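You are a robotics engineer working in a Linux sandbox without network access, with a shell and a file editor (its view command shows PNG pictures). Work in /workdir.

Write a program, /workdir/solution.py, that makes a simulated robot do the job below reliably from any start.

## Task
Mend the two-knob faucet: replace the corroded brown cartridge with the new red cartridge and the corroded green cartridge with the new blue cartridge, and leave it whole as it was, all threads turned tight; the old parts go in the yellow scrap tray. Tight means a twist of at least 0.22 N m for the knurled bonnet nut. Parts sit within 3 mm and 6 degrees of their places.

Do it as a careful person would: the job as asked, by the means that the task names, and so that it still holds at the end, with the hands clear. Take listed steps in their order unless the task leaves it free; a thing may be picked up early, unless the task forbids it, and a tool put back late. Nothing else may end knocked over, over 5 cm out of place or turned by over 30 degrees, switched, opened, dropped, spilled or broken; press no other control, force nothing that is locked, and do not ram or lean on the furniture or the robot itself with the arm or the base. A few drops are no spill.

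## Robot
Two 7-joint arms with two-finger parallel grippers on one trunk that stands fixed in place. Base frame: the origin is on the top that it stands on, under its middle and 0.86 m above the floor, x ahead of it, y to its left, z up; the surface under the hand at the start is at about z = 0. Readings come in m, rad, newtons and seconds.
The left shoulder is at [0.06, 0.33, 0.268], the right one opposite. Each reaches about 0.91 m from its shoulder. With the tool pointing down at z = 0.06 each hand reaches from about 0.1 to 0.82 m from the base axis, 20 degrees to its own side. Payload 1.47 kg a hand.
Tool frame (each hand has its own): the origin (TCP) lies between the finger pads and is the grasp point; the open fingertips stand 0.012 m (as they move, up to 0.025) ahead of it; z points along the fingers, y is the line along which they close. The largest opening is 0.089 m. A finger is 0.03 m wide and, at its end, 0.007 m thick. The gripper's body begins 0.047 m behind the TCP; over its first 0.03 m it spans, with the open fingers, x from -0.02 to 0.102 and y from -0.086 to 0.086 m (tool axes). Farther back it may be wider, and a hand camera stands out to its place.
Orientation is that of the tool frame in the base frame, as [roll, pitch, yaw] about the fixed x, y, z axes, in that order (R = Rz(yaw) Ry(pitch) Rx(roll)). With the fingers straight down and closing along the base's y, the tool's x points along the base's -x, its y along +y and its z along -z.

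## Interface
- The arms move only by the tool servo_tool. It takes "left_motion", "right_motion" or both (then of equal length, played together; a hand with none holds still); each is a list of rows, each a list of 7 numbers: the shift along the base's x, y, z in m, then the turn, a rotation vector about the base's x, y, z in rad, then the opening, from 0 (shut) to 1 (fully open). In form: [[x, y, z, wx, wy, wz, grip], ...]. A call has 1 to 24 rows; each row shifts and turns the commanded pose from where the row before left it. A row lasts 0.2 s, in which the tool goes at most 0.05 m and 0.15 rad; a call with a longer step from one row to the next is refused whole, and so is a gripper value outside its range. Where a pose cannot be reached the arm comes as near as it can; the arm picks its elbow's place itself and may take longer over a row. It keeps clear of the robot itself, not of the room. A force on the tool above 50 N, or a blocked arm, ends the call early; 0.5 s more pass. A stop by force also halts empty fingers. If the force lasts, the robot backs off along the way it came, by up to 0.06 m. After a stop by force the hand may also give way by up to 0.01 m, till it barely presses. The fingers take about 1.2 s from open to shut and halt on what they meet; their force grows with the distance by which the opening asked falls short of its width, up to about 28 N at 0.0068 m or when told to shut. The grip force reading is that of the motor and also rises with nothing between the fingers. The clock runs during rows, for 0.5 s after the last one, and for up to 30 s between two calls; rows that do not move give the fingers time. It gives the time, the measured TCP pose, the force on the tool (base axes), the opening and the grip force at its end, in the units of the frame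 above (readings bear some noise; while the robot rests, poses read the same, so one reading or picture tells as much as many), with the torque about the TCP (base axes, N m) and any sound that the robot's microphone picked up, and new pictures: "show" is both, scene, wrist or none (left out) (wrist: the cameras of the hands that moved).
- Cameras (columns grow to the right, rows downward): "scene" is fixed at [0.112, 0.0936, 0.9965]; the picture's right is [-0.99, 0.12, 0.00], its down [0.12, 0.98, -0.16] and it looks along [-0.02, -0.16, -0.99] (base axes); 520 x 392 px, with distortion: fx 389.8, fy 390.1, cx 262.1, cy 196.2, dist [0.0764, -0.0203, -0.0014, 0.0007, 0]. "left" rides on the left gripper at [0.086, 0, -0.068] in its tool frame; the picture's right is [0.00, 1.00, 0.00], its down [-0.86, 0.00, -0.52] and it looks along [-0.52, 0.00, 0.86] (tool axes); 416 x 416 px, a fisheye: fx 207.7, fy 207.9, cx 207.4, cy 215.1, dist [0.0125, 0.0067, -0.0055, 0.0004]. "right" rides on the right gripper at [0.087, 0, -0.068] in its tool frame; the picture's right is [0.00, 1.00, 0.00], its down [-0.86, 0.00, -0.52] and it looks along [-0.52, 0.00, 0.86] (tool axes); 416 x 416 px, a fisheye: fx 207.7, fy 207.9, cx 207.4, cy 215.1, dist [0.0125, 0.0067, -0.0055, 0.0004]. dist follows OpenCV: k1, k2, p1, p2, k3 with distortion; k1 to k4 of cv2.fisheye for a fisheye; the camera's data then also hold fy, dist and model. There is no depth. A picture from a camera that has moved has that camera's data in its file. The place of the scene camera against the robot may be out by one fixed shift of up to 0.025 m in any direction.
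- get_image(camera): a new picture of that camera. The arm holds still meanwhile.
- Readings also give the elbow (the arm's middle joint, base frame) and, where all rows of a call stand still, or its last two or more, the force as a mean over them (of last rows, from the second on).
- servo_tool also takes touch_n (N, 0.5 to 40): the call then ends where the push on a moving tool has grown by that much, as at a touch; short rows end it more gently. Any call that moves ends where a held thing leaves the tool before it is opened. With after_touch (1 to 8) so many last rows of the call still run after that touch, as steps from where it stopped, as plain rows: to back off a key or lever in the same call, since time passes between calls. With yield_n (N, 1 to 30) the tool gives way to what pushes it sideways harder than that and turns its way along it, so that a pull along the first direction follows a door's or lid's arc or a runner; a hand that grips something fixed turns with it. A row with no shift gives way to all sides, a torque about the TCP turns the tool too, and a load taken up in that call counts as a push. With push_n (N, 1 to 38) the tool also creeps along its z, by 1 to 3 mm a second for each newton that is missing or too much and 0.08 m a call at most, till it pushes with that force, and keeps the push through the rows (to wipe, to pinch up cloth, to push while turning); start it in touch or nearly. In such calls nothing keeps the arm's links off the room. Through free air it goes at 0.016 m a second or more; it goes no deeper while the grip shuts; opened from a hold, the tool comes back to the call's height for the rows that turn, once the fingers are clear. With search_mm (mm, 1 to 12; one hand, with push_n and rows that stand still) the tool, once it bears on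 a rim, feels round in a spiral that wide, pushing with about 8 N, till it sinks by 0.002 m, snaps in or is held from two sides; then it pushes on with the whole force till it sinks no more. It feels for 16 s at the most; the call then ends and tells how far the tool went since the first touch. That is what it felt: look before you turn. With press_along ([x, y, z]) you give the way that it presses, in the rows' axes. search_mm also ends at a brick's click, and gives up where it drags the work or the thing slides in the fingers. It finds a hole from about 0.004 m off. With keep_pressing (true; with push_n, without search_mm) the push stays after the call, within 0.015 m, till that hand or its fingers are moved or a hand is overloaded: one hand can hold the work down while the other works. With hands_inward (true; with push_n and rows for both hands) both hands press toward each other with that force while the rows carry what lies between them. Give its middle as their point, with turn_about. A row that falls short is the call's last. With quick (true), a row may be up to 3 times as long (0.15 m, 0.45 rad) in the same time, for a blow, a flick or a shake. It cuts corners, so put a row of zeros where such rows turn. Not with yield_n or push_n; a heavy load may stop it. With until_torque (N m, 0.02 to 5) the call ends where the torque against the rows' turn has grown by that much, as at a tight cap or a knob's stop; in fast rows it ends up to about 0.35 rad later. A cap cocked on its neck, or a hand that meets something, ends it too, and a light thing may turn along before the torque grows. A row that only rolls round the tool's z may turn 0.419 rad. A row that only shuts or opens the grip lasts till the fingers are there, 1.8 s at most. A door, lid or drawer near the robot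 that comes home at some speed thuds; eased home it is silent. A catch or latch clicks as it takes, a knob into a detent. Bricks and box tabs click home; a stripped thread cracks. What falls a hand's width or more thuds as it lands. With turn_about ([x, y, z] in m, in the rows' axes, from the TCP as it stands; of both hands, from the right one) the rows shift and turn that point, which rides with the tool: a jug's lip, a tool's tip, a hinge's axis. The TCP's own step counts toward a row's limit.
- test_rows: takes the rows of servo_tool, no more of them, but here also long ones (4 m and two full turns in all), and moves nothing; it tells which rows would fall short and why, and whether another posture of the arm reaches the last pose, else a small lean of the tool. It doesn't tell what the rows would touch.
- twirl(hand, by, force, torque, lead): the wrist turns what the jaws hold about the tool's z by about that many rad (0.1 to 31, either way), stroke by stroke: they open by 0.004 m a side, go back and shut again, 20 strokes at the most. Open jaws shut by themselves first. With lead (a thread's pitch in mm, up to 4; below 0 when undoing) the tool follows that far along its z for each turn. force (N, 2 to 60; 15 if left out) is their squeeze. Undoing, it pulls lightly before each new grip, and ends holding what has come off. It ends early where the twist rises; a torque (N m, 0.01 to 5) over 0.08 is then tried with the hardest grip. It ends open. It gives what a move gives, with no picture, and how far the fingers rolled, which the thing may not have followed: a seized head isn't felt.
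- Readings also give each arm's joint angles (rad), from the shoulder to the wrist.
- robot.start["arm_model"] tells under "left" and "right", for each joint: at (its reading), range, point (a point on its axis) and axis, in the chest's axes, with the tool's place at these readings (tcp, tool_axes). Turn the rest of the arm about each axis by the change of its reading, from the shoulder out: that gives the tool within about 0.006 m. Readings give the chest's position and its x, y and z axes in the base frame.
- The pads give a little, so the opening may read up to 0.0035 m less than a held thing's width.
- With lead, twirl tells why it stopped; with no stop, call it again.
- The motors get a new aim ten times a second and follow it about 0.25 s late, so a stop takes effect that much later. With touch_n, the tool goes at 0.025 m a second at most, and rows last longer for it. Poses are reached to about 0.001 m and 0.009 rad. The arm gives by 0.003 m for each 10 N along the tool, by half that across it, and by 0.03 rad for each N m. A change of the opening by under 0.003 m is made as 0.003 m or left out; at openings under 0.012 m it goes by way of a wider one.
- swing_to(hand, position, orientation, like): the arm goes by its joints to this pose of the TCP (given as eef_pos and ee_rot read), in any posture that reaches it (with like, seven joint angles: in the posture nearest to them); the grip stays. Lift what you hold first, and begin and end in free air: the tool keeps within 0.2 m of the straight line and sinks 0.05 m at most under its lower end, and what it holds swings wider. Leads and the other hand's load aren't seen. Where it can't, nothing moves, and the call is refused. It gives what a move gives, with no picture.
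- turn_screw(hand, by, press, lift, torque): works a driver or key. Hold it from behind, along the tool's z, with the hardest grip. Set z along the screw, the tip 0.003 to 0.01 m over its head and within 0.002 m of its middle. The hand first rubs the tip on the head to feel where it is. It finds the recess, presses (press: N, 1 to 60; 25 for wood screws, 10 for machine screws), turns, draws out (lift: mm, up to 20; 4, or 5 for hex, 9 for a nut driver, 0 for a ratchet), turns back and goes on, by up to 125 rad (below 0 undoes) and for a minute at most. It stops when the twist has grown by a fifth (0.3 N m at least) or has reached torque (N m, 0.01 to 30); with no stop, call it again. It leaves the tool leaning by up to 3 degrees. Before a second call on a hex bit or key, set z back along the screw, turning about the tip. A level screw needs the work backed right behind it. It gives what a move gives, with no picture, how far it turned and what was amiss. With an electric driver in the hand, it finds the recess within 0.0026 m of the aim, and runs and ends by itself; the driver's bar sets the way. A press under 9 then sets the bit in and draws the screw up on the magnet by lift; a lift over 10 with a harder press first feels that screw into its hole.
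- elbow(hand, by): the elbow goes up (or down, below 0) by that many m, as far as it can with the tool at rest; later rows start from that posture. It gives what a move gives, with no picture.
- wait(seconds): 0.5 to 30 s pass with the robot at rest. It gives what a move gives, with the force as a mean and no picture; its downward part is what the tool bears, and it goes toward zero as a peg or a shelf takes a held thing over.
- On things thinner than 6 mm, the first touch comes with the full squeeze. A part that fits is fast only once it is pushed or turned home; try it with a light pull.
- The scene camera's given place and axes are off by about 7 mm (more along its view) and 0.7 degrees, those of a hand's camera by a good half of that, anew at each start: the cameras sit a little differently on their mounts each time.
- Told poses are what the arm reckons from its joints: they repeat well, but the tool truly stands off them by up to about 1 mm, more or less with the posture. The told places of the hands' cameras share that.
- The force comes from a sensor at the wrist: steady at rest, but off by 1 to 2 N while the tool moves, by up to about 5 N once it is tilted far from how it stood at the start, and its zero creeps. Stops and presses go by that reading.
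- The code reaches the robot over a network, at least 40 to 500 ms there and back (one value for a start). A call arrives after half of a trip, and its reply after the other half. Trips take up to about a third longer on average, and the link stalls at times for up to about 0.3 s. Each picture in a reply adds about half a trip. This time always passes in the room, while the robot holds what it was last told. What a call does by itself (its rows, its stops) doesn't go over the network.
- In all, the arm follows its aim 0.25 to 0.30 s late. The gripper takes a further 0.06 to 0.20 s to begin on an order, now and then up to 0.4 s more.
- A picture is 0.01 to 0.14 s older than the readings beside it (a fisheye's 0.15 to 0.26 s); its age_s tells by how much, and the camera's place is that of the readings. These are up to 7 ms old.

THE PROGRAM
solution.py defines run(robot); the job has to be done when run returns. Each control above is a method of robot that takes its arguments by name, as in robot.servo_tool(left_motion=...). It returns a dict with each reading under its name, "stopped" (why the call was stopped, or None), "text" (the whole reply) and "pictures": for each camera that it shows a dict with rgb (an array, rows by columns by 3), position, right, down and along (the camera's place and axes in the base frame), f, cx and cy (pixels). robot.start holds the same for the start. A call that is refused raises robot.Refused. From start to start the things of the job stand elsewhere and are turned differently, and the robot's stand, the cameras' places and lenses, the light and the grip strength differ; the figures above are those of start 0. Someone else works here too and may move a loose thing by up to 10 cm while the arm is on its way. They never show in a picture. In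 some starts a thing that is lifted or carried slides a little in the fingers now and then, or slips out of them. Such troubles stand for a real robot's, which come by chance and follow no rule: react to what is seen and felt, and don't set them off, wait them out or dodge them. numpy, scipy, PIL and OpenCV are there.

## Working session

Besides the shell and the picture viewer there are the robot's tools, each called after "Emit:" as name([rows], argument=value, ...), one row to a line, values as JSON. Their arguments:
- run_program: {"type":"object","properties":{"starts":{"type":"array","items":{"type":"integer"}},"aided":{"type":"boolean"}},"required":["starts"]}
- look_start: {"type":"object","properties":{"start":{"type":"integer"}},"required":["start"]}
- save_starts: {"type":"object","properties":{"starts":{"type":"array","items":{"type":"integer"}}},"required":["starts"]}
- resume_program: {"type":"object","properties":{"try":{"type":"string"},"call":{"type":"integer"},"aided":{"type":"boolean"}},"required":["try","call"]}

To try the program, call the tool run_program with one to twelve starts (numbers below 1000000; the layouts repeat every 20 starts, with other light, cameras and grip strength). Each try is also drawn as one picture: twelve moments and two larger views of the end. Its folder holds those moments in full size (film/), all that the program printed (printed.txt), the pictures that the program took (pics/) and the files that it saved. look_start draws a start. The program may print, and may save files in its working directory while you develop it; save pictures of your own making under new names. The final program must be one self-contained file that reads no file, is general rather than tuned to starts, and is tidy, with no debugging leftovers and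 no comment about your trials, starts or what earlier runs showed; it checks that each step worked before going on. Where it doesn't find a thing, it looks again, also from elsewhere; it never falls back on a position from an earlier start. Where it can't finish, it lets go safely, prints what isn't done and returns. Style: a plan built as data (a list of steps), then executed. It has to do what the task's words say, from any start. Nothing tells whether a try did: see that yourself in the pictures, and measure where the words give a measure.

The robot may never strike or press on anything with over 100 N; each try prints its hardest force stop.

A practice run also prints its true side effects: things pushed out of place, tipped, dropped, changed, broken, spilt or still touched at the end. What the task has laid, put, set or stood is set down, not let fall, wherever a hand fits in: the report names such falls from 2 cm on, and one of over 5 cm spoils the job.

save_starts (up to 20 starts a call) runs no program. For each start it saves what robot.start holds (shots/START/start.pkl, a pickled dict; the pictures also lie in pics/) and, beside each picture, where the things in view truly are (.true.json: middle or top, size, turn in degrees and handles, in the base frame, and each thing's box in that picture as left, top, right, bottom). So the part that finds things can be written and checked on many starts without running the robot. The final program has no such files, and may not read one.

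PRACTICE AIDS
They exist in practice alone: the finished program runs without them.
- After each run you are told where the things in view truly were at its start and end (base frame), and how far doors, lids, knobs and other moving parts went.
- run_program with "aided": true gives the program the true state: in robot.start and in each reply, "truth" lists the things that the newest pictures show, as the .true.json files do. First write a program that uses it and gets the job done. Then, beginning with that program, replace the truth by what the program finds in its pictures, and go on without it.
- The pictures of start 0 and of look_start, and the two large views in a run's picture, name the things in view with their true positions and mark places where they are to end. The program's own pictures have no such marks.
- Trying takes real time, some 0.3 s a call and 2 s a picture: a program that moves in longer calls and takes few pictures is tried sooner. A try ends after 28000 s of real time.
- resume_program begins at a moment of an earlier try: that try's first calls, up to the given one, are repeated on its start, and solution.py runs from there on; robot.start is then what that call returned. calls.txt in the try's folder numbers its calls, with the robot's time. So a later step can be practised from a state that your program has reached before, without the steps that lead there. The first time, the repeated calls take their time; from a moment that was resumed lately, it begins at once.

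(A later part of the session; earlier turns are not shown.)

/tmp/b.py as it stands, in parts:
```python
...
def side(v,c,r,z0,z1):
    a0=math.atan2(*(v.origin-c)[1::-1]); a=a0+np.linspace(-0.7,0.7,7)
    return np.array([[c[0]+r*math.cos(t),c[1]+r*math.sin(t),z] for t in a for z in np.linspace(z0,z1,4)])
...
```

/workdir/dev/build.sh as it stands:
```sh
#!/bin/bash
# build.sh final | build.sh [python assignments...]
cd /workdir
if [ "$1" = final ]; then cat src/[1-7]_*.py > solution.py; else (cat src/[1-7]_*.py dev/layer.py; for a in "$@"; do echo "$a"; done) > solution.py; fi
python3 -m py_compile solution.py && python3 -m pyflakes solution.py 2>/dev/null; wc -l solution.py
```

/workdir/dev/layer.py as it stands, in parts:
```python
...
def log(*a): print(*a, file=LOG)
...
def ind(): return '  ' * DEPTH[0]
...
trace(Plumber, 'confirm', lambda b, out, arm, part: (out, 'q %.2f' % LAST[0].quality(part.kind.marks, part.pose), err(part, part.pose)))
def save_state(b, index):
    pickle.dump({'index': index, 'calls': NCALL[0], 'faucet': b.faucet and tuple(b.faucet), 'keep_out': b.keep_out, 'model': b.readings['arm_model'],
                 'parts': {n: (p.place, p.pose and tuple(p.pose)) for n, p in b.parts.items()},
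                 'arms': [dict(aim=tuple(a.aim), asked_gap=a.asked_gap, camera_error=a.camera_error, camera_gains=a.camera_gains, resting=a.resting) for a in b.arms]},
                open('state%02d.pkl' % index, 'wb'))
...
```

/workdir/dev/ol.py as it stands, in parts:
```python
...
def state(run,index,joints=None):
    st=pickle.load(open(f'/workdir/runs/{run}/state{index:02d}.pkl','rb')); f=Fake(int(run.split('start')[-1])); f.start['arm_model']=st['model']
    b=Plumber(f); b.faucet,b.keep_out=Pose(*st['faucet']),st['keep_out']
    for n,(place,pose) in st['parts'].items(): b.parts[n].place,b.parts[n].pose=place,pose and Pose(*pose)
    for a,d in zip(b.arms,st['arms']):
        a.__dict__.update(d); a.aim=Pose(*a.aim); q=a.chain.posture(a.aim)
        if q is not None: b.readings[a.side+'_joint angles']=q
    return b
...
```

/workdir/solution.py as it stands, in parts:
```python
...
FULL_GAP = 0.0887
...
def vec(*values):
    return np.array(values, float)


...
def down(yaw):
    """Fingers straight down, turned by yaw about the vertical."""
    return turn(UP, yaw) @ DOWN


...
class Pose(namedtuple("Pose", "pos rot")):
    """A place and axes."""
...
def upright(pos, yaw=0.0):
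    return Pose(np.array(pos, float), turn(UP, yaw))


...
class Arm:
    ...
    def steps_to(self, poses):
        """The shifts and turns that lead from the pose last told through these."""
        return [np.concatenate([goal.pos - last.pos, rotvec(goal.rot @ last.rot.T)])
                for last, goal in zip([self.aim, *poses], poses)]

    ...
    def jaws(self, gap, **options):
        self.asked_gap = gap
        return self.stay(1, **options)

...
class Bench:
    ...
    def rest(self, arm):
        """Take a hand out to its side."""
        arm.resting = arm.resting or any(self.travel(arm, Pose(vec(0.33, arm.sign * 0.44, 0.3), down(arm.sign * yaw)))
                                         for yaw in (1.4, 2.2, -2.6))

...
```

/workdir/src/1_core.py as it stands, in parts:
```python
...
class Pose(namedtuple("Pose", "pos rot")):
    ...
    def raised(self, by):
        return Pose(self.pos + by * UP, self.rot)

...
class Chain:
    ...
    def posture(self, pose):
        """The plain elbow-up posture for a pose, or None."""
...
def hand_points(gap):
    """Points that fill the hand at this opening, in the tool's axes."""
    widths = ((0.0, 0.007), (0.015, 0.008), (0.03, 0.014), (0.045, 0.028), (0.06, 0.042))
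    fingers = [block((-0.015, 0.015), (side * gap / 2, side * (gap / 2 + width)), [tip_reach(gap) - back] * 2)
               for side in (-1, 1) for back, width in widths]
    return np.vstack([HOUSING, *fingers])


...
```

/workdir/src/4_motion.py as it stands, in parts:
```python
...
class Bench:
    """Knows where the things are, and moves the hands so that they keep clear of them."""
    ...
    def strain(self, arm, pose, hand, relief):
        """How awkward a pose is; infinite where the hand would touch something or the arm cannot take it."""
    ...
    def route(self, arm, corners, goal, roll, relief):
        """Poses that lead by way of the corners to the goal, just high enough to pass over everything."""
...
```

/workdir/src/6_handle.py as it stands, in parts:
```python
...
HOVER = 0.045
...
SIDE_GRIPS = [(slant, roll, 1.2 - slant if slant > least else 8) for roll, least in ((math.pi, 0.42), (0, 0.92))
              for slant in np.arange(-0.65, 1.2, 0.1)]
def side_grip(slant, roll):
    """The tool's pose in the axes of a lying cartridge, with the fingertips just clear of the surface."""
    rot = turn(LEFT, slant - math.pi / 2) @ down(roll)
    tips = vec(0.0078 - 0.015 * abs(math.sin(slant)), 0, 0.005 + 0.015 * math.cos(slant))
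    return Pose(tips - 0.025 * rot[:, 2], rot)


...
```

```bash
cd /workdir; W=230 dev/L 021_start0 "===== ('stand_up', 'red" | head -40; cat runs/020_start0/solution.py | tail -40 | cut -c1-200; cut -c1-200 runs/020_start0/log.txt runs/020_start0/printed.txt 2>/dev/null | head -70
```

```text
===== ('stand_up', 'red cartridge') calls 148 t 199.6 real 19:01:40
> stand_up red cartridge
  > park red cartridge
  > pick red cartridge
       test: left hand FS: row 11, 12 (row 11: BODY; short by 0.037 m and 0.0 rad; noposture)
       test: left hand FS: row 11, 12, 13 (row 11: BODY; short by 0.019 m and 0.0 rad; noposture)
       test: left hand FS: row 11, 12, 13 (row 11: BODY; short by 0.037 m and 0.0 rad; noposture)
       test: left hand FS: row 11, 12 (row 11: BODY; short by 0.037 m and 0.0 rad; noposture)
       test: left hand FS: row 11, 12, 13 (row 11: the arm would meet the other arm; short by 0.044 m and 0.0 rad; noposture)
       test: left hand FS: row 11, 12, 13 (row 11: BODY; short by 0.037 m and 0.0 rad; noposture)
       test: left hand FS: row 7, 8, 9 (row 7: BODY; short by 0.012 m and 0.122 rad; noposture)
       test: left hand FS: row 11, 12 (row 11: BODY; short by 0.034 m and 0.0 rad; noposture)
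       test: left hand FS: row 11, 12, 13 (row 11: BODY; short by 0.018 m and 0.0 rad; noposture)
       test: left hand FS: row 11, 12, 13 (row 11: BODY; short by 0.034 m and 0.0 rad; noposture)
       test: left hand FS: row 11, 12 (row 11: BODY; short by 0.034 m and 0.0 rad; noposture)
       test: left hand FS: row 11, 12, 13 (row 11: the arm would meet the other arm; short by 0.018 m and 0.0 rad; noposture)
       test: left hand FS: row 11, 12, 13 (row 11: BODY; short by 0.034 m and 0.0 rad; noposture)
       test: left hand FS: row 5, 6, 7, 8, 9 (row 5: the arm would meet the other arm; short by 0.022 m and 0.262 rad; noposture)
       test: left hand FS: row 11, 12 (row 11: BODY; short by 0.031 m and 0.0 rad; noposture)
       test: left hand FS: row 11, 12, 13 (row 11: BODY; short by 0.017 m and 0.0 rad; noposture)
       test: left hand FS: row 11, 12, 13 (row 11: BODY; short by 0.031 m and 0.0 rad; noposture)
       test: left hand FS: row 10, 11, 12 (row 10: BODY; short by 0.039 m and 0.0 rad; noposture)
       test: left hand FS: row 11, 12 (row 11: BODY; short by 0.032 m and 0.0 rad; noposture)
       test: left hand FS: row 11, 12 (row 11: BODY; short by 0.039 m and 0.0 rad; noposture)
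       test: left hand FS: row 10, 11, 12 (row 10: BODY; short by 0.039 m and 0.0 rad; noposture)
       test: left hand FS: row 10, 11, 12 (row 10: the arm would meet the other arm; short by 0.021 m and 0.0 rad; noposture)
       test: left hand FS: row 11, 12 (row 11: BODY; short by 0.039 m and 0.0 rad; noposture)
     #173 l t209 17 [0.324 0.4398 0.3016] j7 -1.11 F [-0.7, -0.2, -0.2] Tz -0.02 g 0.0377 
     TROUBLE the left hand did not get through: out of reach
   TROUBLE the left hand did not get through: out of reach
> back_off 
   #174 r t210 1 [0.3308 -0.4401 0.3017] j7 -1.82 F [0.3, -0.5, 0.3] Tz 0.0 g 0.0887 
   #175 l t211 1 [0.324 0.4395 0.3019] j7 -1.11 F [-0.8, -0.1, -0.4] Tz -0.02 g 0.0496 
> stand_up red cartridge
  > park red cartridge
  > pick red cartridge
     #177 r t212 3 [0.3308 -0.4401 0.3017] j7 -1.82 F [0.3, -0.5, 0.3] Tz -0.01 g 0.0887 
     #178 l t214 elbow 1 {'hand': 'left', 'by': 0.1771094195791647} [0.3243 0.439 0.3024] j7 -1.86 F [-0.6, -0.2, -0.1] Tz -0.02 g 0.0496 
       test: left hand FS: row 10, 11, 12 (row 10: BODY; short by 0.008 m and 0.017 rad; noposture)
       test: left hand FS: row 13, 14 (row 13: BODY; short by 0.015 m and 0.0 rad; noposture)
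def run(robot):
    b=Plumber(robot); B[0]=b
    r,l=b.arms
    def show(a,tag): log(tag,np.round(a.joints,2),a.readings[a.side+'_elbow'],'plain',np.round(a.chain.posture(a.pose),2))
    show(r,'start'); log(r.chain.low,r.chain.high)
    l.move(Pose(vec(0.33,0.44,0.33),down(0)))
    r.move(Pose(vec(0.3,-0.3,0.25),down(0))); show(r,'front')
    r.play([vec(0,0,0,0,0,0.14)]*18); show(r,'slow roll')
    r.play([vec(0,0,0,0,0,-0.14)]*18); show(r,'slow roll back')
    r.roll(2.52); show(r,'fast roll'); r.roll(-2.52); show(r,'back')
    r.move(Pose(vec(0.3,0.1,0.25),down(0))); show(r,'across')
    r.move(Pose(vec(0.3,-0.3,0.25),down(0))); show(r,'back')
    r.move(Pose(vec(0.3,0.1,0.25),down(2.0))); show(r,'across+yaw')
    r.move(Pose(vec(0.3,-0.3,0.25),down(0))); show(r,'back')
    r.move(Pose(vec(0.19,-0.14,0.17),down(0))); show(r,'near')
    r.move(Pose(vec(0.33,-0.44,0.3),down(0))); show(r,'rest')
    for off in (0.005,0.01,0.02,0.05,0.1,0.2):
        try:
            ax=unit(r.aim.rot@vec(off,0,1)); r.play([[0,0,0,*(0.4*ax)],]); r.play([[0,0,0,*(-0.4*ax)]]); log('off',off,'ok')
        except robot.Refused as e: log('off',off,e)
    for off in (0.0005,0.002,0.005,0.02):
        try:
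            ax=unit(r.aim.rot@vec(0,0,1)); r.play([[off,0,0,*(0.4*ax)],]); r.play([[-off,0,0,*(-0.4*ax)]]); log('shift',off,'ok')
        except robot.Refused as e: log('shift',off,e)
    part=b.parts['red cartridge']; st=pickle.load(open('/workdir/runs/019_start0/state01.pkl','rb')); part.pose=Pose(*st['parts']['red cartridge'][1]); log(part.pose)
    for a,o in ((r,l),(l,r)):
        o.move(Pose(vec(0.33,o.sign*0.44,0.33),down(0)))
        a.move(Pose(vec(0.3,-0.24,0.2),down(0))); a.jaws(0.038); show(a,'ready')
        for roll in (0,math.pi):
            for slant in (-0.6,-0.3,0,0.3,0.6,0.9,1.1):
                for bank in (0,0.25,-0.25):
                    p=part.pose@upright((0,0,0),bank)@side_grip(slant,roll)
                    q=a.chain.posture(p)
                    poses=[Pose(vec(0.3,-0.24,0.12),p.rot),p.raised(0.045),p]
                    if q is not None:
                        d=(q[6]-a.joints[6]); s=np.sign(a.chain.forward(a.joints)[2][6]@a.rot[:,2])
                        poses=[Pose(a.aim.pos,a.aim.rot@turn(UP,s*d*k/3)) for k in (1,2,3)]+poses
                    rows=[[*map(float,leg),a.asked_gap/FULL_GAP] for leg in a.steps_to(poses)]
                    t=robot.test_rows(**{a.side+'_motion':rows})['text']
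                    log(a.side[0],'%.1f %.1f %.2f'%(roll,slant,bank),np.round(p((0,0,-0.25)),2),None if q is None else np.round(q,1),t[:170].replace('\n',' '))
start [ 1.05 -0.49 -0.39  2.06 -0.18  1.54 -2.43] [0.0301, -0.422, 0.5498] plain [ 0.53 -0.44  0.    2.06 -0.    1.52 -2.62]
[-3.0543 -2.0246 -3.0543 -0.0524 -3.0543 -1.6581 -3.0543] [3.0543 2.0595 3.0543 3.1591 3.0543 3.1067 3.0543]
front [ 0.82 -0.99 -0.5   2.63 -0.41  1.44 -2.56] [-0.0719, -0.508, 0.467] plain [ 0.13 -0.85 -0.    2.66 -0.    1.33 -3.01]
slow roll [ 2.31 -2.02 -0.49  2.44 -0.91  2.58 -3.06] [0.269, -0.5241, 0.1821] plain [ 0.13 -0.85  0.    2.65 -0.    1.33  1.64]
slow roll back [ 1.51 -1.45 -0.75  2.55 -0.78  1.88 -1.14] [0.0781, -0.6179, 0.3399] plain [ 0.13 -0.84 -0.    2.65  0.    1.34 -2.12]
fast roll [ 2.31 -2.02 -0.48  2.44 -0.91  2.58 -3.06] [0.268, -0.5239, 0.182] plain [ 0.12 -0.86 -0.    2.66 -0.    1.34  1.64]
back [ 1.51 -1.46 -0.75  2.55 -0.79  1.89 -1.14] [0.0788, -0.6181, 0.3402] plain [ 0.13 -0.84  0.    2.65 -0.    1.34 -2.12]
across [ 2.93 -0.82 -1.43  1.84 -0.81  1.49 -1.49] [0.2751, -0.3238, 0.474] plain [ 1.07  0.06  0.    1.91 -0.    1.18 -2.07]
back [ 1.65 -1.59 -0.73  2.54 -0.84  2.01 -1.92] [0.1179, -0.62, 0.3029] plain [ 0.13 -0.86 -0.    2.66  0.    1.34 -3.01]
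across+yaw [ 3.06 -1.47 -1.03  1.89 -1.28  2.04 -3.06] [0.352, -0.3082, 0.3238] plain [ 1.03 -0.03 -0.    2.01  0.    1.16  2.34]
back [ 1.87 -1.77 -0.69  2.51 -0.9   2.23 -1.76] [0.1799, -0.6021, 0.2501] plain [ 0.13 -0.86 -0.    2.66 -0.01  1.33 -3.01]
near [ 2.2  -1.53 -0.92  2.78 -0.94  1.76 -1.23] [0.2661, -0.5403, 0.3111] plain [ 0.98 -0.85  0.    2.89 -0.01  1.11 -2.16]
rest [ 1.68 -1.75 -0.59  2.23 -0.98  2.42 -2.2 ] [0.1198, -0.621, 0.2591] plain [-0.39 -0.65 -0.    2.41  0.    1.39  2.75]
off 0.005 ok
off 0.01 ok
off 0.02 ok
off 0.05 ok
off 0.1 ok
off 0.2 ok
shift 0.0005 ok
shift 0.002 ok
shift 0.005 row 1 steps farther than a row can; nothing moved
shift 0.02 row 1 steps farther than a row can; nothing moved
Pose(pos=array([ 0.1281, -0.2368,  0.0103]), rot=array([[-0.    ,  0.0523, -0.9986],
       [-0.    , -0.9986, -0.0523],
       [-1.    ,  0.    ,  0.    ]]))
ready [ 1.84 -1.66 -0.89  2.63 -0.99  1.96 -1.72] [0.178, -0.6029, 0.277] plain [ 0.36 -0.76  0.    2.76 -0.    1.15 -2.78]
r 0.0 -0.6 0.00 [ 0.27 -0.23  0.24] [ 0.6 -0.3 -0.1  3.1  0.3  1.   0.2] every row is in reach
r 0.0 -0.6 0.25 [ 0.26 -0.17  0.23] [ 0.7 -0.2 -0.   3.   0.2  1.   0.6] every row is in reach
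r 0.0 -0.6 -0.25 [ 0.27 -0.29  0.23] [ 0.4 -0.3 -0.1  3.1  0.4  1.  -0.2] right hand would fall short: row 6 (row 6: the arm would meet the robot's body; short by 0.043 m and 0.0 rad; another posture 
r 0.0 -0.3 0.00 [ 0.19 -0.23  0.27] None right hand would fall short: row 2, 3 (row 2: the arm would meet the robot's body; short by 0.006 m and 0.0 rad; no clear posture reaches the last pose from he
r 0.0 -0.3 0.25 [ 0.19 -0.17  0.26] None right hand would fall short: row 3 (row 3: the arm would meet the robot's body; short by 0.008 m and 0.0 rad; no clear posture reaches the last pose from here;
r 0.0 -0.3 -0.25 [ 0.19 -0.3   0.26] None right hand would fall short: row 2, 3 (row 2: joint 2, 4 at its end (1 is at the shoulder); short by 0.023 m and 0.0 rad; no clear posture reaches the last po
r 0.0 0.0 0.00 [ 0.11 -0.24  0.28] None right hand would fall short: row 2, 3 (row 2: joint 2, 4 at its end (1 is at the shoulder); short by 0.072 m and 0.0 rad; no clear posture reaches the last pose
r 0.0 0.0 0.25 [ 0.1  -0.17  0.27] None right hand would fall short: row 2, 3 (row 2: the arm would meet the robot's body; short by 0.012 m and 0.0 rad; no clear posture reaches the last pose from her
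r 0.0 0.0 -0.25 [ 0.11 -0.3   0.27] None right hand would fall short: row 2, 3 (row 2: joint 2, 4 at its end (1 is at the shoulder); short by 0.106 m and 0.0 rad; no clear posture reaches the last pos
r 0.0 0.3 0.00 [ 0.03 -0.24  0.27] None right hand would fall short: row 2, 3 (row 2: joint 2, 4 at its end (1 is at the shoulder); short by 0.161 m and 0.0 rad; no clear posture reaches the last pose
r 0.0 0.3 0.25 [ 0.02 -0.18  0.26] None right hand would fall short: row 2, 3 (row 2: the arm would meet the robot's body; short by 0.036 m and 0.0 rad; no clear posture reaches the last pose from her
r 0.0 0.3 -0.25 [ 0.03 -0.31  0.26] None right hand would fall short: row 2, 3 (row 2: joint 4 at its end (1 is at the shoulder); short by 0.19 m and 0.0 rad; no clear posture reaches the last pose fr
r 0.0 0.6 0.00 [-0.04 -0.25  0.24] None right hand would fall short: row 1, 2, 3 (row 1: joint 2, 4 at its end (1 is at the shoulder); short by 0.029 m and 1.082 rad; no clear posture reaches the last
r 0.0 0.6 0.25 [-0.05 -0.19  0.23] None right hand would fall short: row 1, 2, 3 (row 1: joint 2, 4 at its end (1 is at the shoulder); short by 0.034 m and 1.257 rad; no clear posture reaches the last
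r 0.0 0.6 -0.25 [-0.04 -0.3   0.23] None right hand would fall short: row 1, 2, 3 (row 1: joint 2, 7 at its end (1 is at the shoulder); short by 0.039 m and 1.501 rad; no clear posture reaches the las
r 0.0 0.9 0.00 [-0.1  -0.25  0.19] None right hand would fall short: row 1, 2, 3 (row 1: joint 2, 4 at its end (1 is at the shoulder); short by 0.041 m and 1.553 rad; no clear posture reaches the last
r 0.0 0.9 0.25 [-0.1  -0.21  0.18] [ 2.3 -0.1  0.1  3.1 -0.5  1.   2.7] right hand would fall short: row 4, 5, 6 (row 4: joint 4 at its end (1 is at the shoulder); short by 0.019 m and 0.401 rad; no c
r 0.0 0.9 -0.25 [-0.1  -0.29  0.18] None right hand would fall short: row 1, 2, 3 (row 1: joint 7 at its end (1 is at the shoulder); short by 0.033 m and 1.274 rad; no clear posture reaches the last p
r 0.0 1.1 0.00 [-0.13 -0.25  0.14] None right hand would fall short: row 1, 2, 3 (row 1: joint 2, 4 at its end (1 is at the shoulder); short by 0.044 m and 1.676 rad; no clear posture reaches the last
r 0.0 1.1 0.25 [-0.13 -0.22  0.14] [ 2.5  0.2  0.1  2.9 -0.6  1.1  2.9] right hand would fall short: row 4, 5, 6 (row 4: joint 4 at its end (1 is at the shoulder); short by 0.025 m and 0.576 rad; no c
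r 0.0 1.1 -0.25 [-0.13 -0.28  0.14] None right hand would fall short: row 1, 2, 3 (row 1: joint 4, 7 at its end (1 is at the shoulder); short by 0.027 m and 1.03 rad; no clear posture reaches the last
r 3.1 -0.6 0.00 [ 0.27 -0.23  0.24] [ 0.6 -0.3 -0.1  3.1  0.3  1.  -2.9] every row is in reach
r 3.1 -0.6 0.25 [ 0.26 -0.17  0.23] [ 0.7 -0.2 -0.   3.   0.2  1.  -2.6] every row is in reach
r 3.1 -0.6 -0.25 [ 0.27 -0.29  0.23] None right hand would fall short: row 2, 3 (row 2: the arm would meet the robot's body; short by 0.03 m and 0.0 rad; no clear posture reaches the last pose from he
r 3.1 -0.3 0.00 [ 0.19 -0.23  0.27] None right hand would fall short: row 2, 3 (row 2: the arm would meet the robot's body; short by 0.006 m and 0.0 rad; no clear posture reaches the last pose from he
r 3.1 -0.3 0.25 [ 0.19 -0.17  0.26] None right hand would fall short: row 3 (row 3: the arm would meet the robot's body; short by 0.007 m and 0.0 rad; no clear posture reaches the last pose from here;
r 3.1 -0.3 -0.25 [ 0.19 -0.3   0.26] None right hand would fall short: row 2, 3 (row 2: the arm would meet the robot's body; short by 0.077 m and 0.0 rad; no clear posture reaches the last pose from h
r 3.1 0.0 0.00 [ 0.11 -0.24  0.28] None right hand would fall short: row 2, 3 (row 2: joint 2, 4 at its end (1 is at the shoulder); short by 0.072 m and 0.0 rad; no clear posture reaches the last pose
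r 3.1 0.0 0.25 [ 0.1  -0.17  0.27] None right hand would fall short: row 2, 3 (row 2: the arm would meet the robot's body; short by 0.012 m and 0.0 rad; no clear posture reaches the last pose from her
r 3.1 0.0 -0.25 [ 0.11 -0.3   0.27] None right hand would fall short: row 2, 3 (row 2: joint 4 at its end (1 is at the shoulder); short by 0.108 m and 0.0 rad; no clear posture reaches the last pose f
r 3.1 0.3 0.00 [ 0.03 -0.24  0.27] None right hand would fall short: row 2, 3 (row 2: joint 2, 4 at its end (1 is at the shoulder); short by 0.16 m and 0.0 rad; no clear posture reaches the last pose 
r 3.1 0.3 0.25 [ 0.02 -0.18  0.26] None right hand would fall short: row 2, 3 (row 2: the arm would meet the robot's body; short by 0.036 m and 0.0 rad; no clear posture reaches the last pose from her
r 3.1 0.3 -0.25 [ 0.03 -0.31  0.26] None right hand would fall short: row 2, 3 (row 2: joint 2, 4 at its end (1 is at the shoulder); short by 0.188 m and 0.0 rad; no clear posture reaches the last pos
r 3.1 0.6 0.00 [-0.04 -0.25  0.24] None right hand would fall short: row 1, 2, 3 (row 1: joint 2, 4 at its end (1 is at the shoulder); short by 0.016 m and 0.122 rad; no clear posture reaches the last
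r 3.1 0.6 0.25 [-0.05 -0.19  0.23] None right hand would fall short: row 2, 3 (row 2: joint 4 at its end (1 is at the shoulder); short by 0.206 m and 0.017 rad; no clear posture reaches the last pose 
r 3.1 0.6 -0.25 [-0.04 -0.3   0.23] None right hand would fall short: row 1, 2, 3 (row 1: joint 2, 4 at its end (1 is at the shoulder); short by 0.023 m and 0.175 rad; no clear posture reaches the las
r 3.1 0.9 0.00 [-0.1  -0.25  0.19] None right hand would fall short: row 1, 2, 3 (row 1: joint 2, 4 at its end (1 is at the shoulder); short by 0.034 m and 0.384 rad; no clear posture reaches the last
r 3.1 0.9 0.25 [-0.1  -0.21  0.18] [ 2.3 -0.1  0.1  3.1 -0.5  1.  -0.4] right hand would fall short: row 4, 5, 6 (row 4: joint 4 at its end (1 is at the shoulder); short by 0.018 m and 0.384 rad; no c
r 3.1 0.9 -0.25 [-0.1  -0.29  0.18] None right hand would fall short: row 1, 2, 3 (row 1: joint 2, 4 at its end (1 is at the shoulder); short by 0.037 m and 0.436 rad; no clear posture reaches the las
r 3.1 1.1 0.00 [-0.13 -0.25  0.14] [ 2.6  0.2  0.1  3.  -0.6  1.1  0. ] right hand would fall short: row 4, 5, 6 (row 4: joint 4 at its end (1 is at the shoulder); short by 0.03 m and 0.716 rad; no cl
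r 3.1 1.1 0.25 [-0.13 -0.22  0.14] [ 2.5  0.2  0.1  2.9 -0.6  1.1 -0.3] right hand would fall short: row 4, 5, 6 (row 4: joint 4 at its end (1 is at the shoulder); short by 0.024 m and 0.559 rad; no c
r 3.1 1.1 -0.25 [-0.13 -0.28  0.14] [ 2.7  0.2  0.1  3.  -0.6  1.1  0.3] right hand would fall short: row 4, 5, 6 (row 4: joint 4 at its end (1 is at the shoulder); short by 0.034 m and 0.89 rad; no c
ready [ 1.27  0.54 -0.13  1.39  0.07  1.22 -2.01] [0.1238, 0.1461, 0.493] plain [ 1.17  0.53 -0.    1.39  0.    1.21 -1.97]
```

View /workdir/start0/pics/000_scene.png

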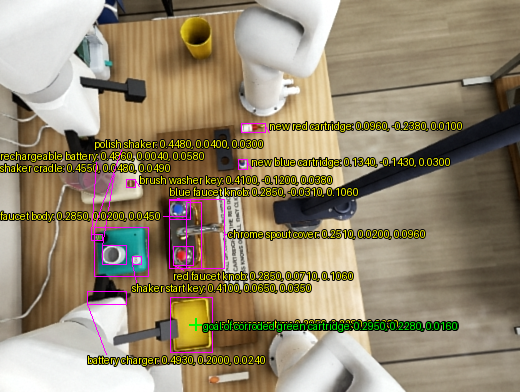

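```bash
cd /workdir; grep -h "^l " runs/020_start0/log.txt | grep -E " -0.[63] " | cut -c1-190; cat > dev/t1.py <<'E'
exec(open('/workdir/dev/ol.py').read())
b=state('021_start0',1); p=b.parts['red cartridge']; print(p.pose)
relief=b.relief([p]); hand=hand_points(0.038)
for a in b.arms:
    print(a.side, a.aim.pos, a.joints)
    for slant,roll,cost in SIDE_GRIPS+[(-0.75,0,8),(-0.75,math.pi,8),(-0.85,0,8),(-0.85,math.pi,8)]:
        g=p.pose@side_grip(slant,roll); s=b.strain(a,g,hand,relief)
        if s<math.inf:
            q=a.chain.posture(g.raised(HOVER)); a.asked_gap=0.038
            r=b.route(a,[],g.raised(HOVER),-a.sign*(q[6]-a.joints[6]),b.relief()) if q is not None else None
            print(round(slant,2),round(roll,1),round(s,2),g((0,0,-0.25)),None if r is None else np.round([x.pos[2] for x in r[-8:]],2))
E
python3 dev/t1.py
```

```text
l 0.0 -0.6 0.00 [ 0.27 -0.23  0.24] [1.2 0.7 0.  1.6 0.6 1.  0.9] every row is in reach
l 0.0 -0.6 0.25 [ 0.26 -0.17  0.23] [1.2 0.6 0.1 1.9 0.9 0.8 0.6] every row is in reach
l 0.0 -0.6 -0.25 [ 0.27 -0.29  0.23] [1.2 0.9 0.  1.3 0.5 1.3 1.2] left hand would fall short: row 4, 6 (row 4: the arm is stretched; short by 0.008 m and 0.07 rad; another posture of the ar
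l 0.0 -0.3 0.00 [ 0.19 -0.23  0.27] [1.4 0.6 0.  1.8 0.4 0.8 1.2] left hand would fall short: row 5, 6 (row 5: the arm would meet the robot's body; short by 0.004 m and 0.0 rad; no clear pos
l 0.0 -0.3 0.25 [ 0.19 -0.17  0.26] [1.3 0.5 0.1 2.  0.6 0.5 0.9] left hand would fall short: row 6 (row 6: the arm would meet the robot's body; short by 0.004 m and 0.0 rad; no clear postur
l 0.0 -0.3 -0.25 [ 0.19 -0.3   0.26] [1.4 0.8 0.  1.4 0.3 1.2 1.3] left hand would fall short: row 5, 6 (row 5: the arm would meet the robot's body; short by 0.016 m and 0.0 rad; no clear po
l 0.0 0.0 -0.25 [ 0.11 -0.3   0.27] [ 1.5  0.8 -0.   1.5 -0.   1.1  1.5] left hand would fall short: row 5, 6 (row 5: the arm would meet the other arm; short by 0.063 m and 0.0 rad; no clear
l 0.0 0.3 -0.25 [ 0.03 -0.31  0.26] [ 1.6  0.8 -0.   1.4 -0.3  1.2  1.8] left hand would fall short: row 5, 6 (row 5: the arm would meet the other arm; short by 0.128 m and 0.0 rad; no clear
l 0.0 0.6 -0.25 [-0.04 -0.3   0.23] [ 1.7  0.9 -0.   1.4 -0.5  1.3  1.9] left hand would fall short: row 5, 6 (row 5: the arm would meet the other arm; short by 0.201 m and 0.0 rad; no clear
l 3.1 -0.6 0.00 [ 0.27 -0.23  0.24] [ 1.2  0.7  0.   1.6  0.6  1.  -2.2] every row is in reach
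l 3.1 -0.6 0.25 [ 0.26 -0.17  0.23] [ 1.2  0.6  0.1  1.9  0.9  0.8 -2.6] every row is in reach
l 3.1 -0.6 -0.25 [ 0.27 -0.29  0.23] [ 1.2  0.9  0.   1.3  0.5  1.3 -2. ] left hand would fall short: row 4, 5, 6 (row 4: the arm is stretched; short by 0.008 m and 0.07 rad; no clear postur
l 3.1 -0.3 0.00 [ 0.19 -0.23  0.27] [ 1.4  0.6  0.   1.8  0.4  0.8 -2. ] left hand would fall short: row 5, 6 (row 5: the arm would meet the robot's body; short by 0.004 m and 0.0 rad; no cl
l 3.1 -0.3 0.25 [ 0.19 -0.17  0.26] [ 1.3  0.5  0.1  2.   0.6  0.5 -2.3] left hand would fall short: row 6 (row 6: the arm would meet the robot's body; short by 0.004 m and 0.0 rad; no clear
l 3.1 -0.3 -0.25 [ 0.19 -0.3   0.26] [ 1.4  0.8  0.   1.4  0.3  1.2 -1.8] left hand would fall short: row 5, 6 (row 5: the arm would meet the other arm; short by 0.072 m and 0.0 rad; no clea
l 3.1 0.0 -0.25 [ 0.11 -0.3   0.27] [ 1.5  0.8 -0.   1.5 -0.   1.2 -1.6] left hand would fall short: row 5, 6 (row 5: the arm would meet the other arm; short by 0.105 m and 0.0 rad; no clear
l 3.1 0.3 -0.25 [ 0.03 -0.31  0.26] [ 1.6  0.8 -0.   1.4 -0.3  1.2 -1.4] left hand would fall short: row 5, 6 (row 5: the arm would meet the other arm; short by 0.123 m and 0.0 rad; no clear
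l 3.1 0.6 -0.25 [-0.04 -0.3   0.23] [ 1.7  0.9 -0.   1.4 -0.5  1.3 -1.2] left hand would fall short: row 5, 6 (row 5: the arm would meet the other arm; short by 0.197 m and 0.0 rad; no clear
Pose(pos=array([ 0.1272, -0.2386,  0.0103]), rot=array([[-0.    ,  0.024 , -0.9997],
       [-0.    , -0.9997, -0.024 ],
       [-1.    ,  0.    ,  0.    ]]))
right [ 0.33 -0.44  0.3 ] [-0.3868 -0.6509  0.0001  2.405   0.0002  1.3873 -2.1284]
-0.65 3.1 2.05 [ 0.2767 -0.235   0.2305] [0.2  0.18 0.16 0.14 0.13 0.11 0.09 0.08]
left [ 0.19  -0.143  0.17 ] [ 1.3025  0.1302 -0.0001  2.0574  0.0001  0.9539 -0.2392]
-0.65 3.1 1.11 [ 0.2767 -0.235   0.2305] [0.12 0.12 0.11 0.1  0.1  0.09 0.08 0.08]
-0.55 3.1 0.61 [ 0.2531 -0.2355  0.2448] None
-0.45 3.1 0.61 [ 0.2283 -0.2361  0.2566] None
-0.35 3.1 1.61 [ 0.2024 -0.2368  0.266 ] None
-0.25 3.1 2.11 [ 0.1757 -0.2374  0.2727] None
-0.55 0 0.61 [ 0.2531 -0.2355  0.2448] [0.12 0.12 0.11 0.1  0.1  0.09 0.08 0.08]
-0.45 0 0.61 [ 0.2283 -0.2361  0.2566] None
-0.35 0 1.61 [ 0.2024 -0.2368  0.266 ] None
-0.25 0 2.11 [ 0.1757 -0.2374  0.2727] None
-0.75 3.1 1.61 [ 0.2986 -0.2344  0.2139] [0.12 0.11 0.11 0.1  0.09 0.09 0.08 0.08]
-0.85 3.1 1.61 [ 0.3189 -0.234   0.1953] [0.12 0.11 0.11 0.1  0.09 0.09 0.08 0.08]
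```

```bash
cd /workdir; W=170 dev/L 021_start0 "===== ('stand_up', 'red" | grep -v "test: left hand FS" | head -70; cat runs/021_start0/printed.txt
```

```text
===== ('stand_up', 'red cartridge') calls 148 t 199.6 real 19:01:40
> stand_up red cartridge
  > park red cartridge
  > pick red cartridge
     #173 l t209 17 [0.324 0.4398 0.3016] j7 -1.11 F [-0.7, -0.2, -0.2] Tz -0.02 g 0.0377 
     TROUBLE the left hand did not get through: out of reach
   TROUBLE the left hand did not get through: out of reach
> back_off 
   #174 r t210 1 [0.3308 -0.4401 0.3017] j7 -1.82 F [0.3, -0.5, 0.3] Tz 0.0 g 0.0887 
   #175 l t211 1 [0.324 0.4395 0.3019] j7 -1.11 F [-0.8, -0.1, -0.4] Tz -0.02 g 0.0496 
> stand_up red cartridge
  > park red cartridge
  > pick red cartridge
     #177 r t212 3 [0.3308 -0.4401 0.3017] j7 -1.82 F [0.3, -0.5, 0.3] Tz -0.01 g 0.0887 
     #178 l t214 elbow 1 {'hand': 'left', 'by': 0.1771094195791647} [0.3243 0.439 0.3024] j7 -1.86 F [-0.6, -0.2, -0.1] Tz -0.02 g 0.0496 
     #203 l t220 3 [0.3305 0.4394 0.3005] j7 -1.82 F [-0.7, -0.1, -0.2] Tz -0.02 g 0.0377 
       test: right hand FS: row 7, 8, 9 (row 7: BODY; short by 0.058 m and 0.244 rad; noposture)
       test: right hand FS: row 10, 11 (row 10: BODY; short by 0.024 m and 0.0 rad; noposture)
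       test: right hand FS: row 12, 13, 14 (row 12: BODY; short by 0.024 m and 0.0 rad; noposture)
     TROUBLE no hand finds a way there
   TROUBLE no hand finds a way there
> back_off 
   #215 r t223 1 [0.3308 -0.4402 0.3017] j7 -1.82 F [0.4, -0.2, 0.1] Tz 0.0 g 0.0887 
   #216 l t224 1 [0.3305 0.4392 0.3005] j7 -1.82 F [-0.7, -0.1, -0.2] Tz -0.02 g 0.0496 
> stand_up red cartridge
  > park red cartridge
  > pick red cartridge
     #218 r t226 3 [0.3308 -0.4401 0.3017] j7 -1.82 F [0.2, -0.2, 0.3] Tz 0.0 g 0.0887 
     #243 l t232 3 [0.3305 0.4392 0.3004] j7 -1.82 F [-0.7, -0.3, -0.1] Tz -0.02 g 0.0377 
       test: right hand FS: row 7, 8, 9 (row 7: BODY; short by 0.058 m and 0.244 rad; noposture)
       test: right hand FS: row 10, 11 (row 10: BODY; short by 0.024 m and 0.0 rad; noposture)
       test: right hand FS: row 12, 13, 14 (row 12: BODY; short by 0.024 m and 0.0 rad; noposture)
     TROUBLE no hand finds a way there
   TROUBLE no hand finds a way there
> back_off 
   #255 r t234 1 [0.3308 -0.4401 0.3017] j7 -1.82 F [0.2, -0.2, 0.2] Tz -0.01 g 0.0887 
   #256 l t236 1 [0.3305 0.4392 0.3004] j7 -1.82 F [-0.7, -0.3, -0.2] Tz -0.02 g 0.0496 
> stand_up red cartridge
  > park red cartridge
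  > pick red cartridge
     #258 r t237 3 [0.3308 -0.4401 0.3017] j7 -1.82 F [0.2, -0.2, 0.3] Tz -0.01 g 0.0887 
     #283 l t244 3 [0.3305 0.4393 0.3004] j7 -1.82 F [-0.7, -0.2, -0.3] Tz -0.02 g 0.0377 
       test: right hand FS: row 7, 8, 9 (row 7: BODY; short by 0.058 m and 0.244 rad; noposture)
       test: right hand FS: row 10, 11 (row 10: BODY; short by 0.024 m and 0.0 rad; noposture)
       test: right hand FS: row 12, 13, 14 (row 12: BODY; short by 0.024 m and 0.0 rad; noposture)
     TROUBLE no hand finds a way there
   TROUBLE no hand finds a way there
> back_off 
   #295 r t246 1 [0.3308 -0.4401 0.3017] j7 -1.82 F [0.1, -0.3, 0.3] Tz -0.01 g 0.0887 
   #296 l t248 1 [0.3305 0.4393 0.3004] j7 -1.82 F [-0.7, -0.2, -0.4] Tz -0.02 g 0.0496 
> stand_up red cartridge
  > park red cartridge
  > pick red cartridge
     #298 r t249 3 [0.3308 -0.4401 0.3017] j7 -1.82 F [0.2, -0.3, 0.3] Tz 0.0 g 0.0887 
     #323 l t255 3 [0.3305 0.4393 0.3004] j7 -1.82 F [-0.7, 0.0, -0.2] Tz -0.02 g 0.0377 
       test: right hand FS: row 7, 8, 9 (row 7: BODY; short by 0.058 m and 0.244 rad; noposture)
       test: right hand FS: row 10, 11 (row 10: BODY; short by 0.024 m and 0.0 rad; noposture)
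       test: right hand FS: row 12, 13, 14 (row 12: BODY; short by 0.024 m and 0.0 rad; noposture)
     TROUBLE no hand finds a way there
   TROUBLE no hand finds a way there
> back_off 
   #335 r t258 1 [0.3308 -0.4401 0.3017] j7 -1.82 F [0.1, -0.2, 0.3] Tz 0.0 g 0.0887 
   #336 l t259 1 [0.3305 0.4393 0.3004] j7 -1.82 F [-0.6, 0.0, -0.2] Tz -0.02 g 0.0496 
END 19:04:06
stand_up red cartridge: the left hand did not get through: out of reach
stand_up red cartridge: no hand finds a way there
stand_up red cartridge: no hand finds a way there
stand_up red cartridge: no hand finds a way there
stand_up red cartridge: no hand finds a way there
Not done: stand_up red cartridge; stand_up blue cartridge; take_off blue knob; take_off red knob; take_off cover; take_off red nut; scrap brown cartridge; insert red cartridge; screw_on red nut; take_off blue nut; scrap green cartridge; insert blue cartridge; screw_on blue nut; fit_cover cover; fit_knob red knob; fit_knob blue knob; inspect
```

```bash
cd /workdir; python3 - <<'E'
p='dev/layer.py'; s=open(p).read()
s=s.replace("def save_state(b, index):","""_travel = Bench.travel
def travel(self, arm, goal, then=()):
    n = NCALL[0]; ok = _travel(self, arm, goal, then)
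    if not ok and NCALL[0] > n: log(ind(), 'noway', arm.side, goal.pos, 'wrist', goal((0, 0, -0.25)), 'x', np.round(goal.rot[:, 0], 1))
    return ok
Bench.travel = travel
def save_state(b, index):""")
open(p,'w').write(s)
E
dev/build.sh "UNTIL=3" "RESUME='/workdir/runs/021_start0/state01.pkl'" "ATTEMPTS=2"; tail -3 runs/021_start0/calls.txt; sed -n 146,150p runs/021_start0/calls.txt | cut -c1-150
```

```text
1507 solution.py
334 257.0 s test_rows
335 257.9 s servo_tool
336 259.2 s servo_tool
146 198.4 s servo_tool
147 199.6 s wait
148 199.7 s get_image
149 200.9 s test_rows
150 201.1 s test_rows
```

Emit:
resume_program(try="021_start0", call=148, aided=true)

```text
start 0: the program ran to its end; ended at 225 s after 71 calls; force stops 0; side effects: none; picture: runs/022_start0/film.png
truly, at the start (base frame, m): new red cartridge middle [0.096, -0.238, 0.01], turned -89.0 degrees; new blue cartridge middle [0.134, -0.143, 0.03], turned 150.0 degrees; chrome spout cover middle [0.251, 0.02, 0.096], turned -90.0 degrees; red faucet knob middle [0.285, 0.071, 0.106], turned -90.0 degrees; blue faucet knob middle [0.285, -0.031, 0.106], turned -90.0 degrees; scrap top [0.295, 0.228, 0.016], turned -90.0 degrees; yellow scrap tray middle [0.295, 0.228, 0.023], turned -90.0 degrees; shaker start key middle [0.41, 0.065, 0.035], slid to -0.0 (shut 0.0, open 0.003); shaker cradle middle [0.455, 0.048, 0.049], turned to -0.0 degrees (shut 0.0, open 8.0); faucet body middle [0.285, 0.02, 0.045], turned -90.0 degrees; brush washer key middle [0.41, -0.12, 0.038], slid to -0.0 (shut 0.0, open 0.003); battery charger middle [0.493, 0.2, 0.024], turned -90.0 degrees; rechargeable battery middle [0.486, 0.004, 0.058], turned 0.0 degrees; brush washer plug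 middle [0.676, 0.16, 0.192], turned -90.0 degrees; battery charger plug middle [0.676, 0.22, 0.192], turned -90.0 degrees; polish shaker middle [0.448, 0.04, 0.03], turned -90.0 degrees
truly, at the end (base frame, m): new red cartridge middle [0.096, -0.238, 0.01], turned -89.0 degrees; new blue cartridge middle [0.134, -0.143, 0.03], turned 150.0 degrees; chrome spout cover middle [0.251, 0.02, 0.096], turned -90.0 degrees; red faucet knob middle [0.285, 0.071, 0.106], turned -90.0 degrees; blue faucet knob middle [0.285, -0.031, 0.106], turned -90.0 degrees; scrap top [0.295, 0.228, 0.016], turned -90.0 degrees; flosser wand middle [0.421, -0.49, 0.126], turned -90.0 degrees; flosser switch middle [0.442, -0.435, 0.038], turned to -0.0 degrees (shut 0.0, open 50.0); beaker middle [0.21, -0.47, 0.043], turned 0.0 degrees; nail lamp middle [0.433, 0.41, 0.042], turned -90.0 degrees; water flosser middle [0.501, -0.46, 0.088], turned -90.0 degrees; gel nail swatch middle [0.222, 0.42, 0.004], turned 0.0 degrees; gel nail swatch middle [0.222, 0.36, 0.004], turned 0.0 degrees; yellow scrap tray middle [0.295, 0.228, 0.023], turned -90.0 degrees; flosser hose middle [0.532, -0.542, 0.023]; charger switch middle [0.465, 0.24, 0.027], turned to -0.0 degrees (shut 0.0, open 50.0)
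truly, parts that move: shaker start key slides from 0 (shut) to 3 (open) mm: -0 at the start, -0 to -0 on the way, -0 at the end; shaker cradle turns from 0 (shut) to 8 (open) degrees: -0 at the start, -0 to -0 on the way, -0 at the end; brush washer key slides from 0 (shut) to 3 (open) mm: -0 at the start, -0 to -0 on the way, -0 at the end; flosser switch turns from 0 (shut) to 50 (open) degrees: -0 at the start, -0 to -0 on the way, -0 at the end; nail lamp timer key slides from 0 (shut) to 3 (open) mm: -0 at the start, -0 to -0 on the way, -0 at the end; wax warmer lid turns from 0 (shut) to 105 (open) degrees: -0 at the start, -0 to -0 on the way, -0 at the end; charger switch turns from 0 (shut) to 50 (open) degrees: -0 at the start, -0 to -0 on the way, -0 at the end
stand_up red cartridge: no hand finds a way there
stand_up red cartridge: no hand finds a way there
Not done: stand_up red cartridge; stand_up blue cartridge
```

```bash
cd /workdir; W=190 dev/L 022_start0 | head -60
```

```text
===== ('stand_up', 'red cartridge') calls 148 t 199.7 real 19:48:00
> stand_up red cartridge
  > park red cartridge
  > pick red cartridge
       test: left hand FS: row 11, 12 (row 11: BODY; short by 0.037 m and 0.0 rad; noposture)
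       test: left hand FS: row 11, 12, 13 (row 11: BODY; short by 0.019 m and 0.0 rad; noposture)
       test: left hand FS: row 11, 12, 13 (row 11: BODY; short by 0.037 m and 0.0 rad; noposture)
     noway left [0.1196 -0.2387 0.0765] wrist [0.2283 -0.2361 0.3016] x [0.9 0. -0.4]
       test: left hand FS: row 11, 12 (row 11: BODY; short by 0.037 m and 0.0 rad; noposture)
       test: left hand FS: row 11, 12, 13 (row 11: the arm would meet the other arm; short by 0.044 m and 0.0 rad; noposture)
       test: left hand FS: row 11, 12, 13 (row 11: BODY; short by 0.037 m and 0.0 rad; noposture)
     noway left [0.1196 -0.2387 0.0765] wrist [0.2283 -0.2361 0.3016] x [-0.9 -0. 0.4]
       test: left hand FS: row 7, 8, 9 (row 7: BODY; short by 0.012 m and 0.122 rad; noposture)
       test: left hand FS: row 11, 12 (row 11: BODY; short by 0.034 m and 0.0 rad; noposture)
       test: left hand FS: row 11, 12, 13 (row 11: BODY; short by 0.018 m and 0.0 rad; noposture)
       test: left hand FS: row 11, 12, 13 (row 11: BODY; short by 0.034 m and 0.0 rad; noposture)
     noway left [0.1225 -0.2387 0.0767] wrist [0.2531 -0.2355 0.2898] x [0.9 0. -0.5]
       test: left hand FS: row 11, 12 (row 11: BODY; short by 0.034 m and 0.0 rad; noposture)
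       test: left hand FS: row 11, 12, 13 (row 11: the arm would meet the other arm; short by 0.018 m and 0.0 rad; noposture)
       test: left hand FS: row 11, 12, 13 (row 11: BODY; short by 0.034 m and 0.0 rad; noposture)
     noway left [0.1225 -0.2387 0.0767] wrist [0.2531 -0.2355 0.2898] x [-0.9 -0. 0.5]
       test: left hand FS: row 5, 6, 7, 8, 9 (row 5: the arm would meet the other arm; short by 0.022 m and 0.262 rad; noposture)
       test: left hand FS: row 11, 12 (row 11: BODY; short by 0.031 m and 0.0 rad; noposture)
       test: left hand FS: row 11, 12, 13 (row 11: BODY; short by 0.017 m and 0.0 rad; noposture)
       test: left hand FS: row 11, 12, 13 (row 11: BODY; short by 0.031 m and 0.0 rad; noposture)
     noway left [0.1254 -0.2386 0.0765] wrist [0.2767 -0.235 0.2755] x [-0.8 -0. 0.6]
       test: left hand FS: row 10, 11, 12 (row 10: BODY; short by 0.039 m and 0.0 rad; noposture)
       test: left hand FS: row 11, 12 (row 11: BODY; short by 0.032 m and 0.0 rad; noposture)
       test: left hand FS: row 11, 12 (row 11: BODY; short by 0.039 m and 0.0 rad; noposture)
     noway left [0.1167 -0.2388 0.0761] wrist [0.2024 -0.2368 0.311] x [0.9 0. -0.3]
       test: left hand FS: row 10, 11, 12 (row 10: BODY; short by 0.039 m and 0.0 rad; noposture)
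       test: left hand FS: row 10, 11, 12 (row 10: the arm would meet the other arm; short by 0.021 m and 0.0 rad; noposture)
       test: left hand FS: row 11, 12 (row 11: BODY; short by 0.039 m and 0.0 rad; noposture)
     noway left [0.1167 -0.2388 0.0761] wrist [0.2024 -0.2368 0.311] x [-0.9 -0. 0.3]
     #173 l t208 17 [0.3245 0.4395 0.3017] j7 -1.11 F [-0.9, -0.7, -0.3] Tz -0.01 g 0.0377 
       test: right hand FS: row 7, 8, 9 (row 7: BODY; short by 0.058 m and 0.244 rad; noposture)
       test: right hand FS: row 10, 11 (row 10: BODY; short by 0.024 m and 0.0 rad; noposture)
       test: right hand FS: row 12, 13, 14 (row 12: BODY; short by 0.024 m and 0.0 rad; noposture)
     noway right [0.1254 -0.2386 0.0765] wrist [0.2767 -0.235 0.2755] x [-0.8 -0. 0.6]
     TROUBLE no hand finds a way there
   TROUBLE no hand finds a way there
> back_off 
   #177 r t210 1 [0.3309 -0.4401 0.3019] j7 -1.82 F [0.3, -0.5, 0.3] Tz 0.0 g 0.0887 
   #178 l t211 1 [0.3243 0.4393 0.3019] j7 -1.11 F [-0.8, -0.4, -0.2] Tz -0.01 g 0.0496 
> stand_up red cartridge
  > park red cartridge
  > pick red cartridge
     #180 r t212 3 [0.3309 -0.4401 0.3019] j7 -1.82 F [0.3, -0.5, 0.2] Tz 0.0 g 0.0887 
     #181 l t214 elbow 1 {'hand': 'left', 'by': 0.17681932124259658} [0.3245 0.4386 0.3015] j7 -1.86 F [-0.8, -0.1, 0.1] Tz -0.01 g 0.0496 
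       test: left hand FS: row 10, 11, 12 (row 10: BODY; short by 0.008 m and 0.017 rad; noposture)
       test: left hand FS: row 13, 14 (row 13: BODY; short by 0.013 m and 0.0 rad; noposture)
       test: left hand FS: row 18, 19 (row 18: BODY; short by 0.013 m and 0.0 rad; noposture)
     noway left [0.1196 -0.2387 0.0765] wrist [0.2283 -0.2361 0.3016] x [-0.9 -0. 0.4]
       test: left hand FS: row 10, 11, 12 (row 10: BODY; short by 0.006 m and 0.017 rad; noposture)
       test: left hand FS: row 13, 14 (row 13: BODY; short by 0.011 m and 0.0 rad; noposture)
       test: left hand FS: row 18, 19 (row 18: BODY; short by 0.011 m and 0.0 rad; noposture)
     noway left [0.1225 -0.2387 0.0767] wrist [0.2531 -0.2355 0.2898] x [-0.9 -0. 0.5]
       test: left hand FS: row 10, 11, 12 (row 10: BODY; short by 0.008 m and 0.017 rad; noposture)
       test: left hand FS: row 13, 14 (row 13: BODY; short by 0.013 m and 0.0 rad; noposture)
       test: left hand FS: row 13, 14, 15 (row 13: BODY; short by 0.015 m and 0.0 rad; noposture)
```

```bash
cd /workdir; cat > dev/p1.py <<'E'
def attempt(b,*step):
    B[0]=b; r,l=b.arms; part=b.parts['red cartridge']; robot=b.robot.r
    relief=b.relief([part])
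    for a,o in ((l,r),(r,l)):
        o.resting=False; b.rest(o); b.travel(a,Pose(vec(0.3,-0.2,0.2),down(0 if a is r else 0)))
        for gap in (0.038,0.028):
          a.jaws(gap)
          for roll in (math.pi,):
            for slant in (-0.45,-0.65,-0.85,-1.05):
              for bank in (0,0.12,0.25):
                out=[]
                for hover in (0.045,0.02):
                    p=part.pose@upright((0,0,0),bank)@side_grip(slant,roll)
                    poses=[Pose(vec(0.26,-0.2,0.12),p.rot),p.raised(hover),p]
                    rows=[[*map(float,leg),gap/FULL_GAP] for leg in a.steps_to(poses)]
                    t=robot.test_rows(**{a.side+'_motion':rows})['text']
                    out.append('ok' if 'short' not in t else t.split('short: ')[1][:75].replace("the arm would meet the robot's",''))
                log(a.side[0],gap,'%.2f %.2f'%(slant,bank),'%.1f'%b.strain(a,p,hand_points(gap),relief),out)
    return False
E
dev/build.sh "UNTIL=3" "RESUME='/workdir/runs/021_start0/state01.pkl'"; cat dev/p1.py >> solution.py
```

```text
1506 solution.py
```

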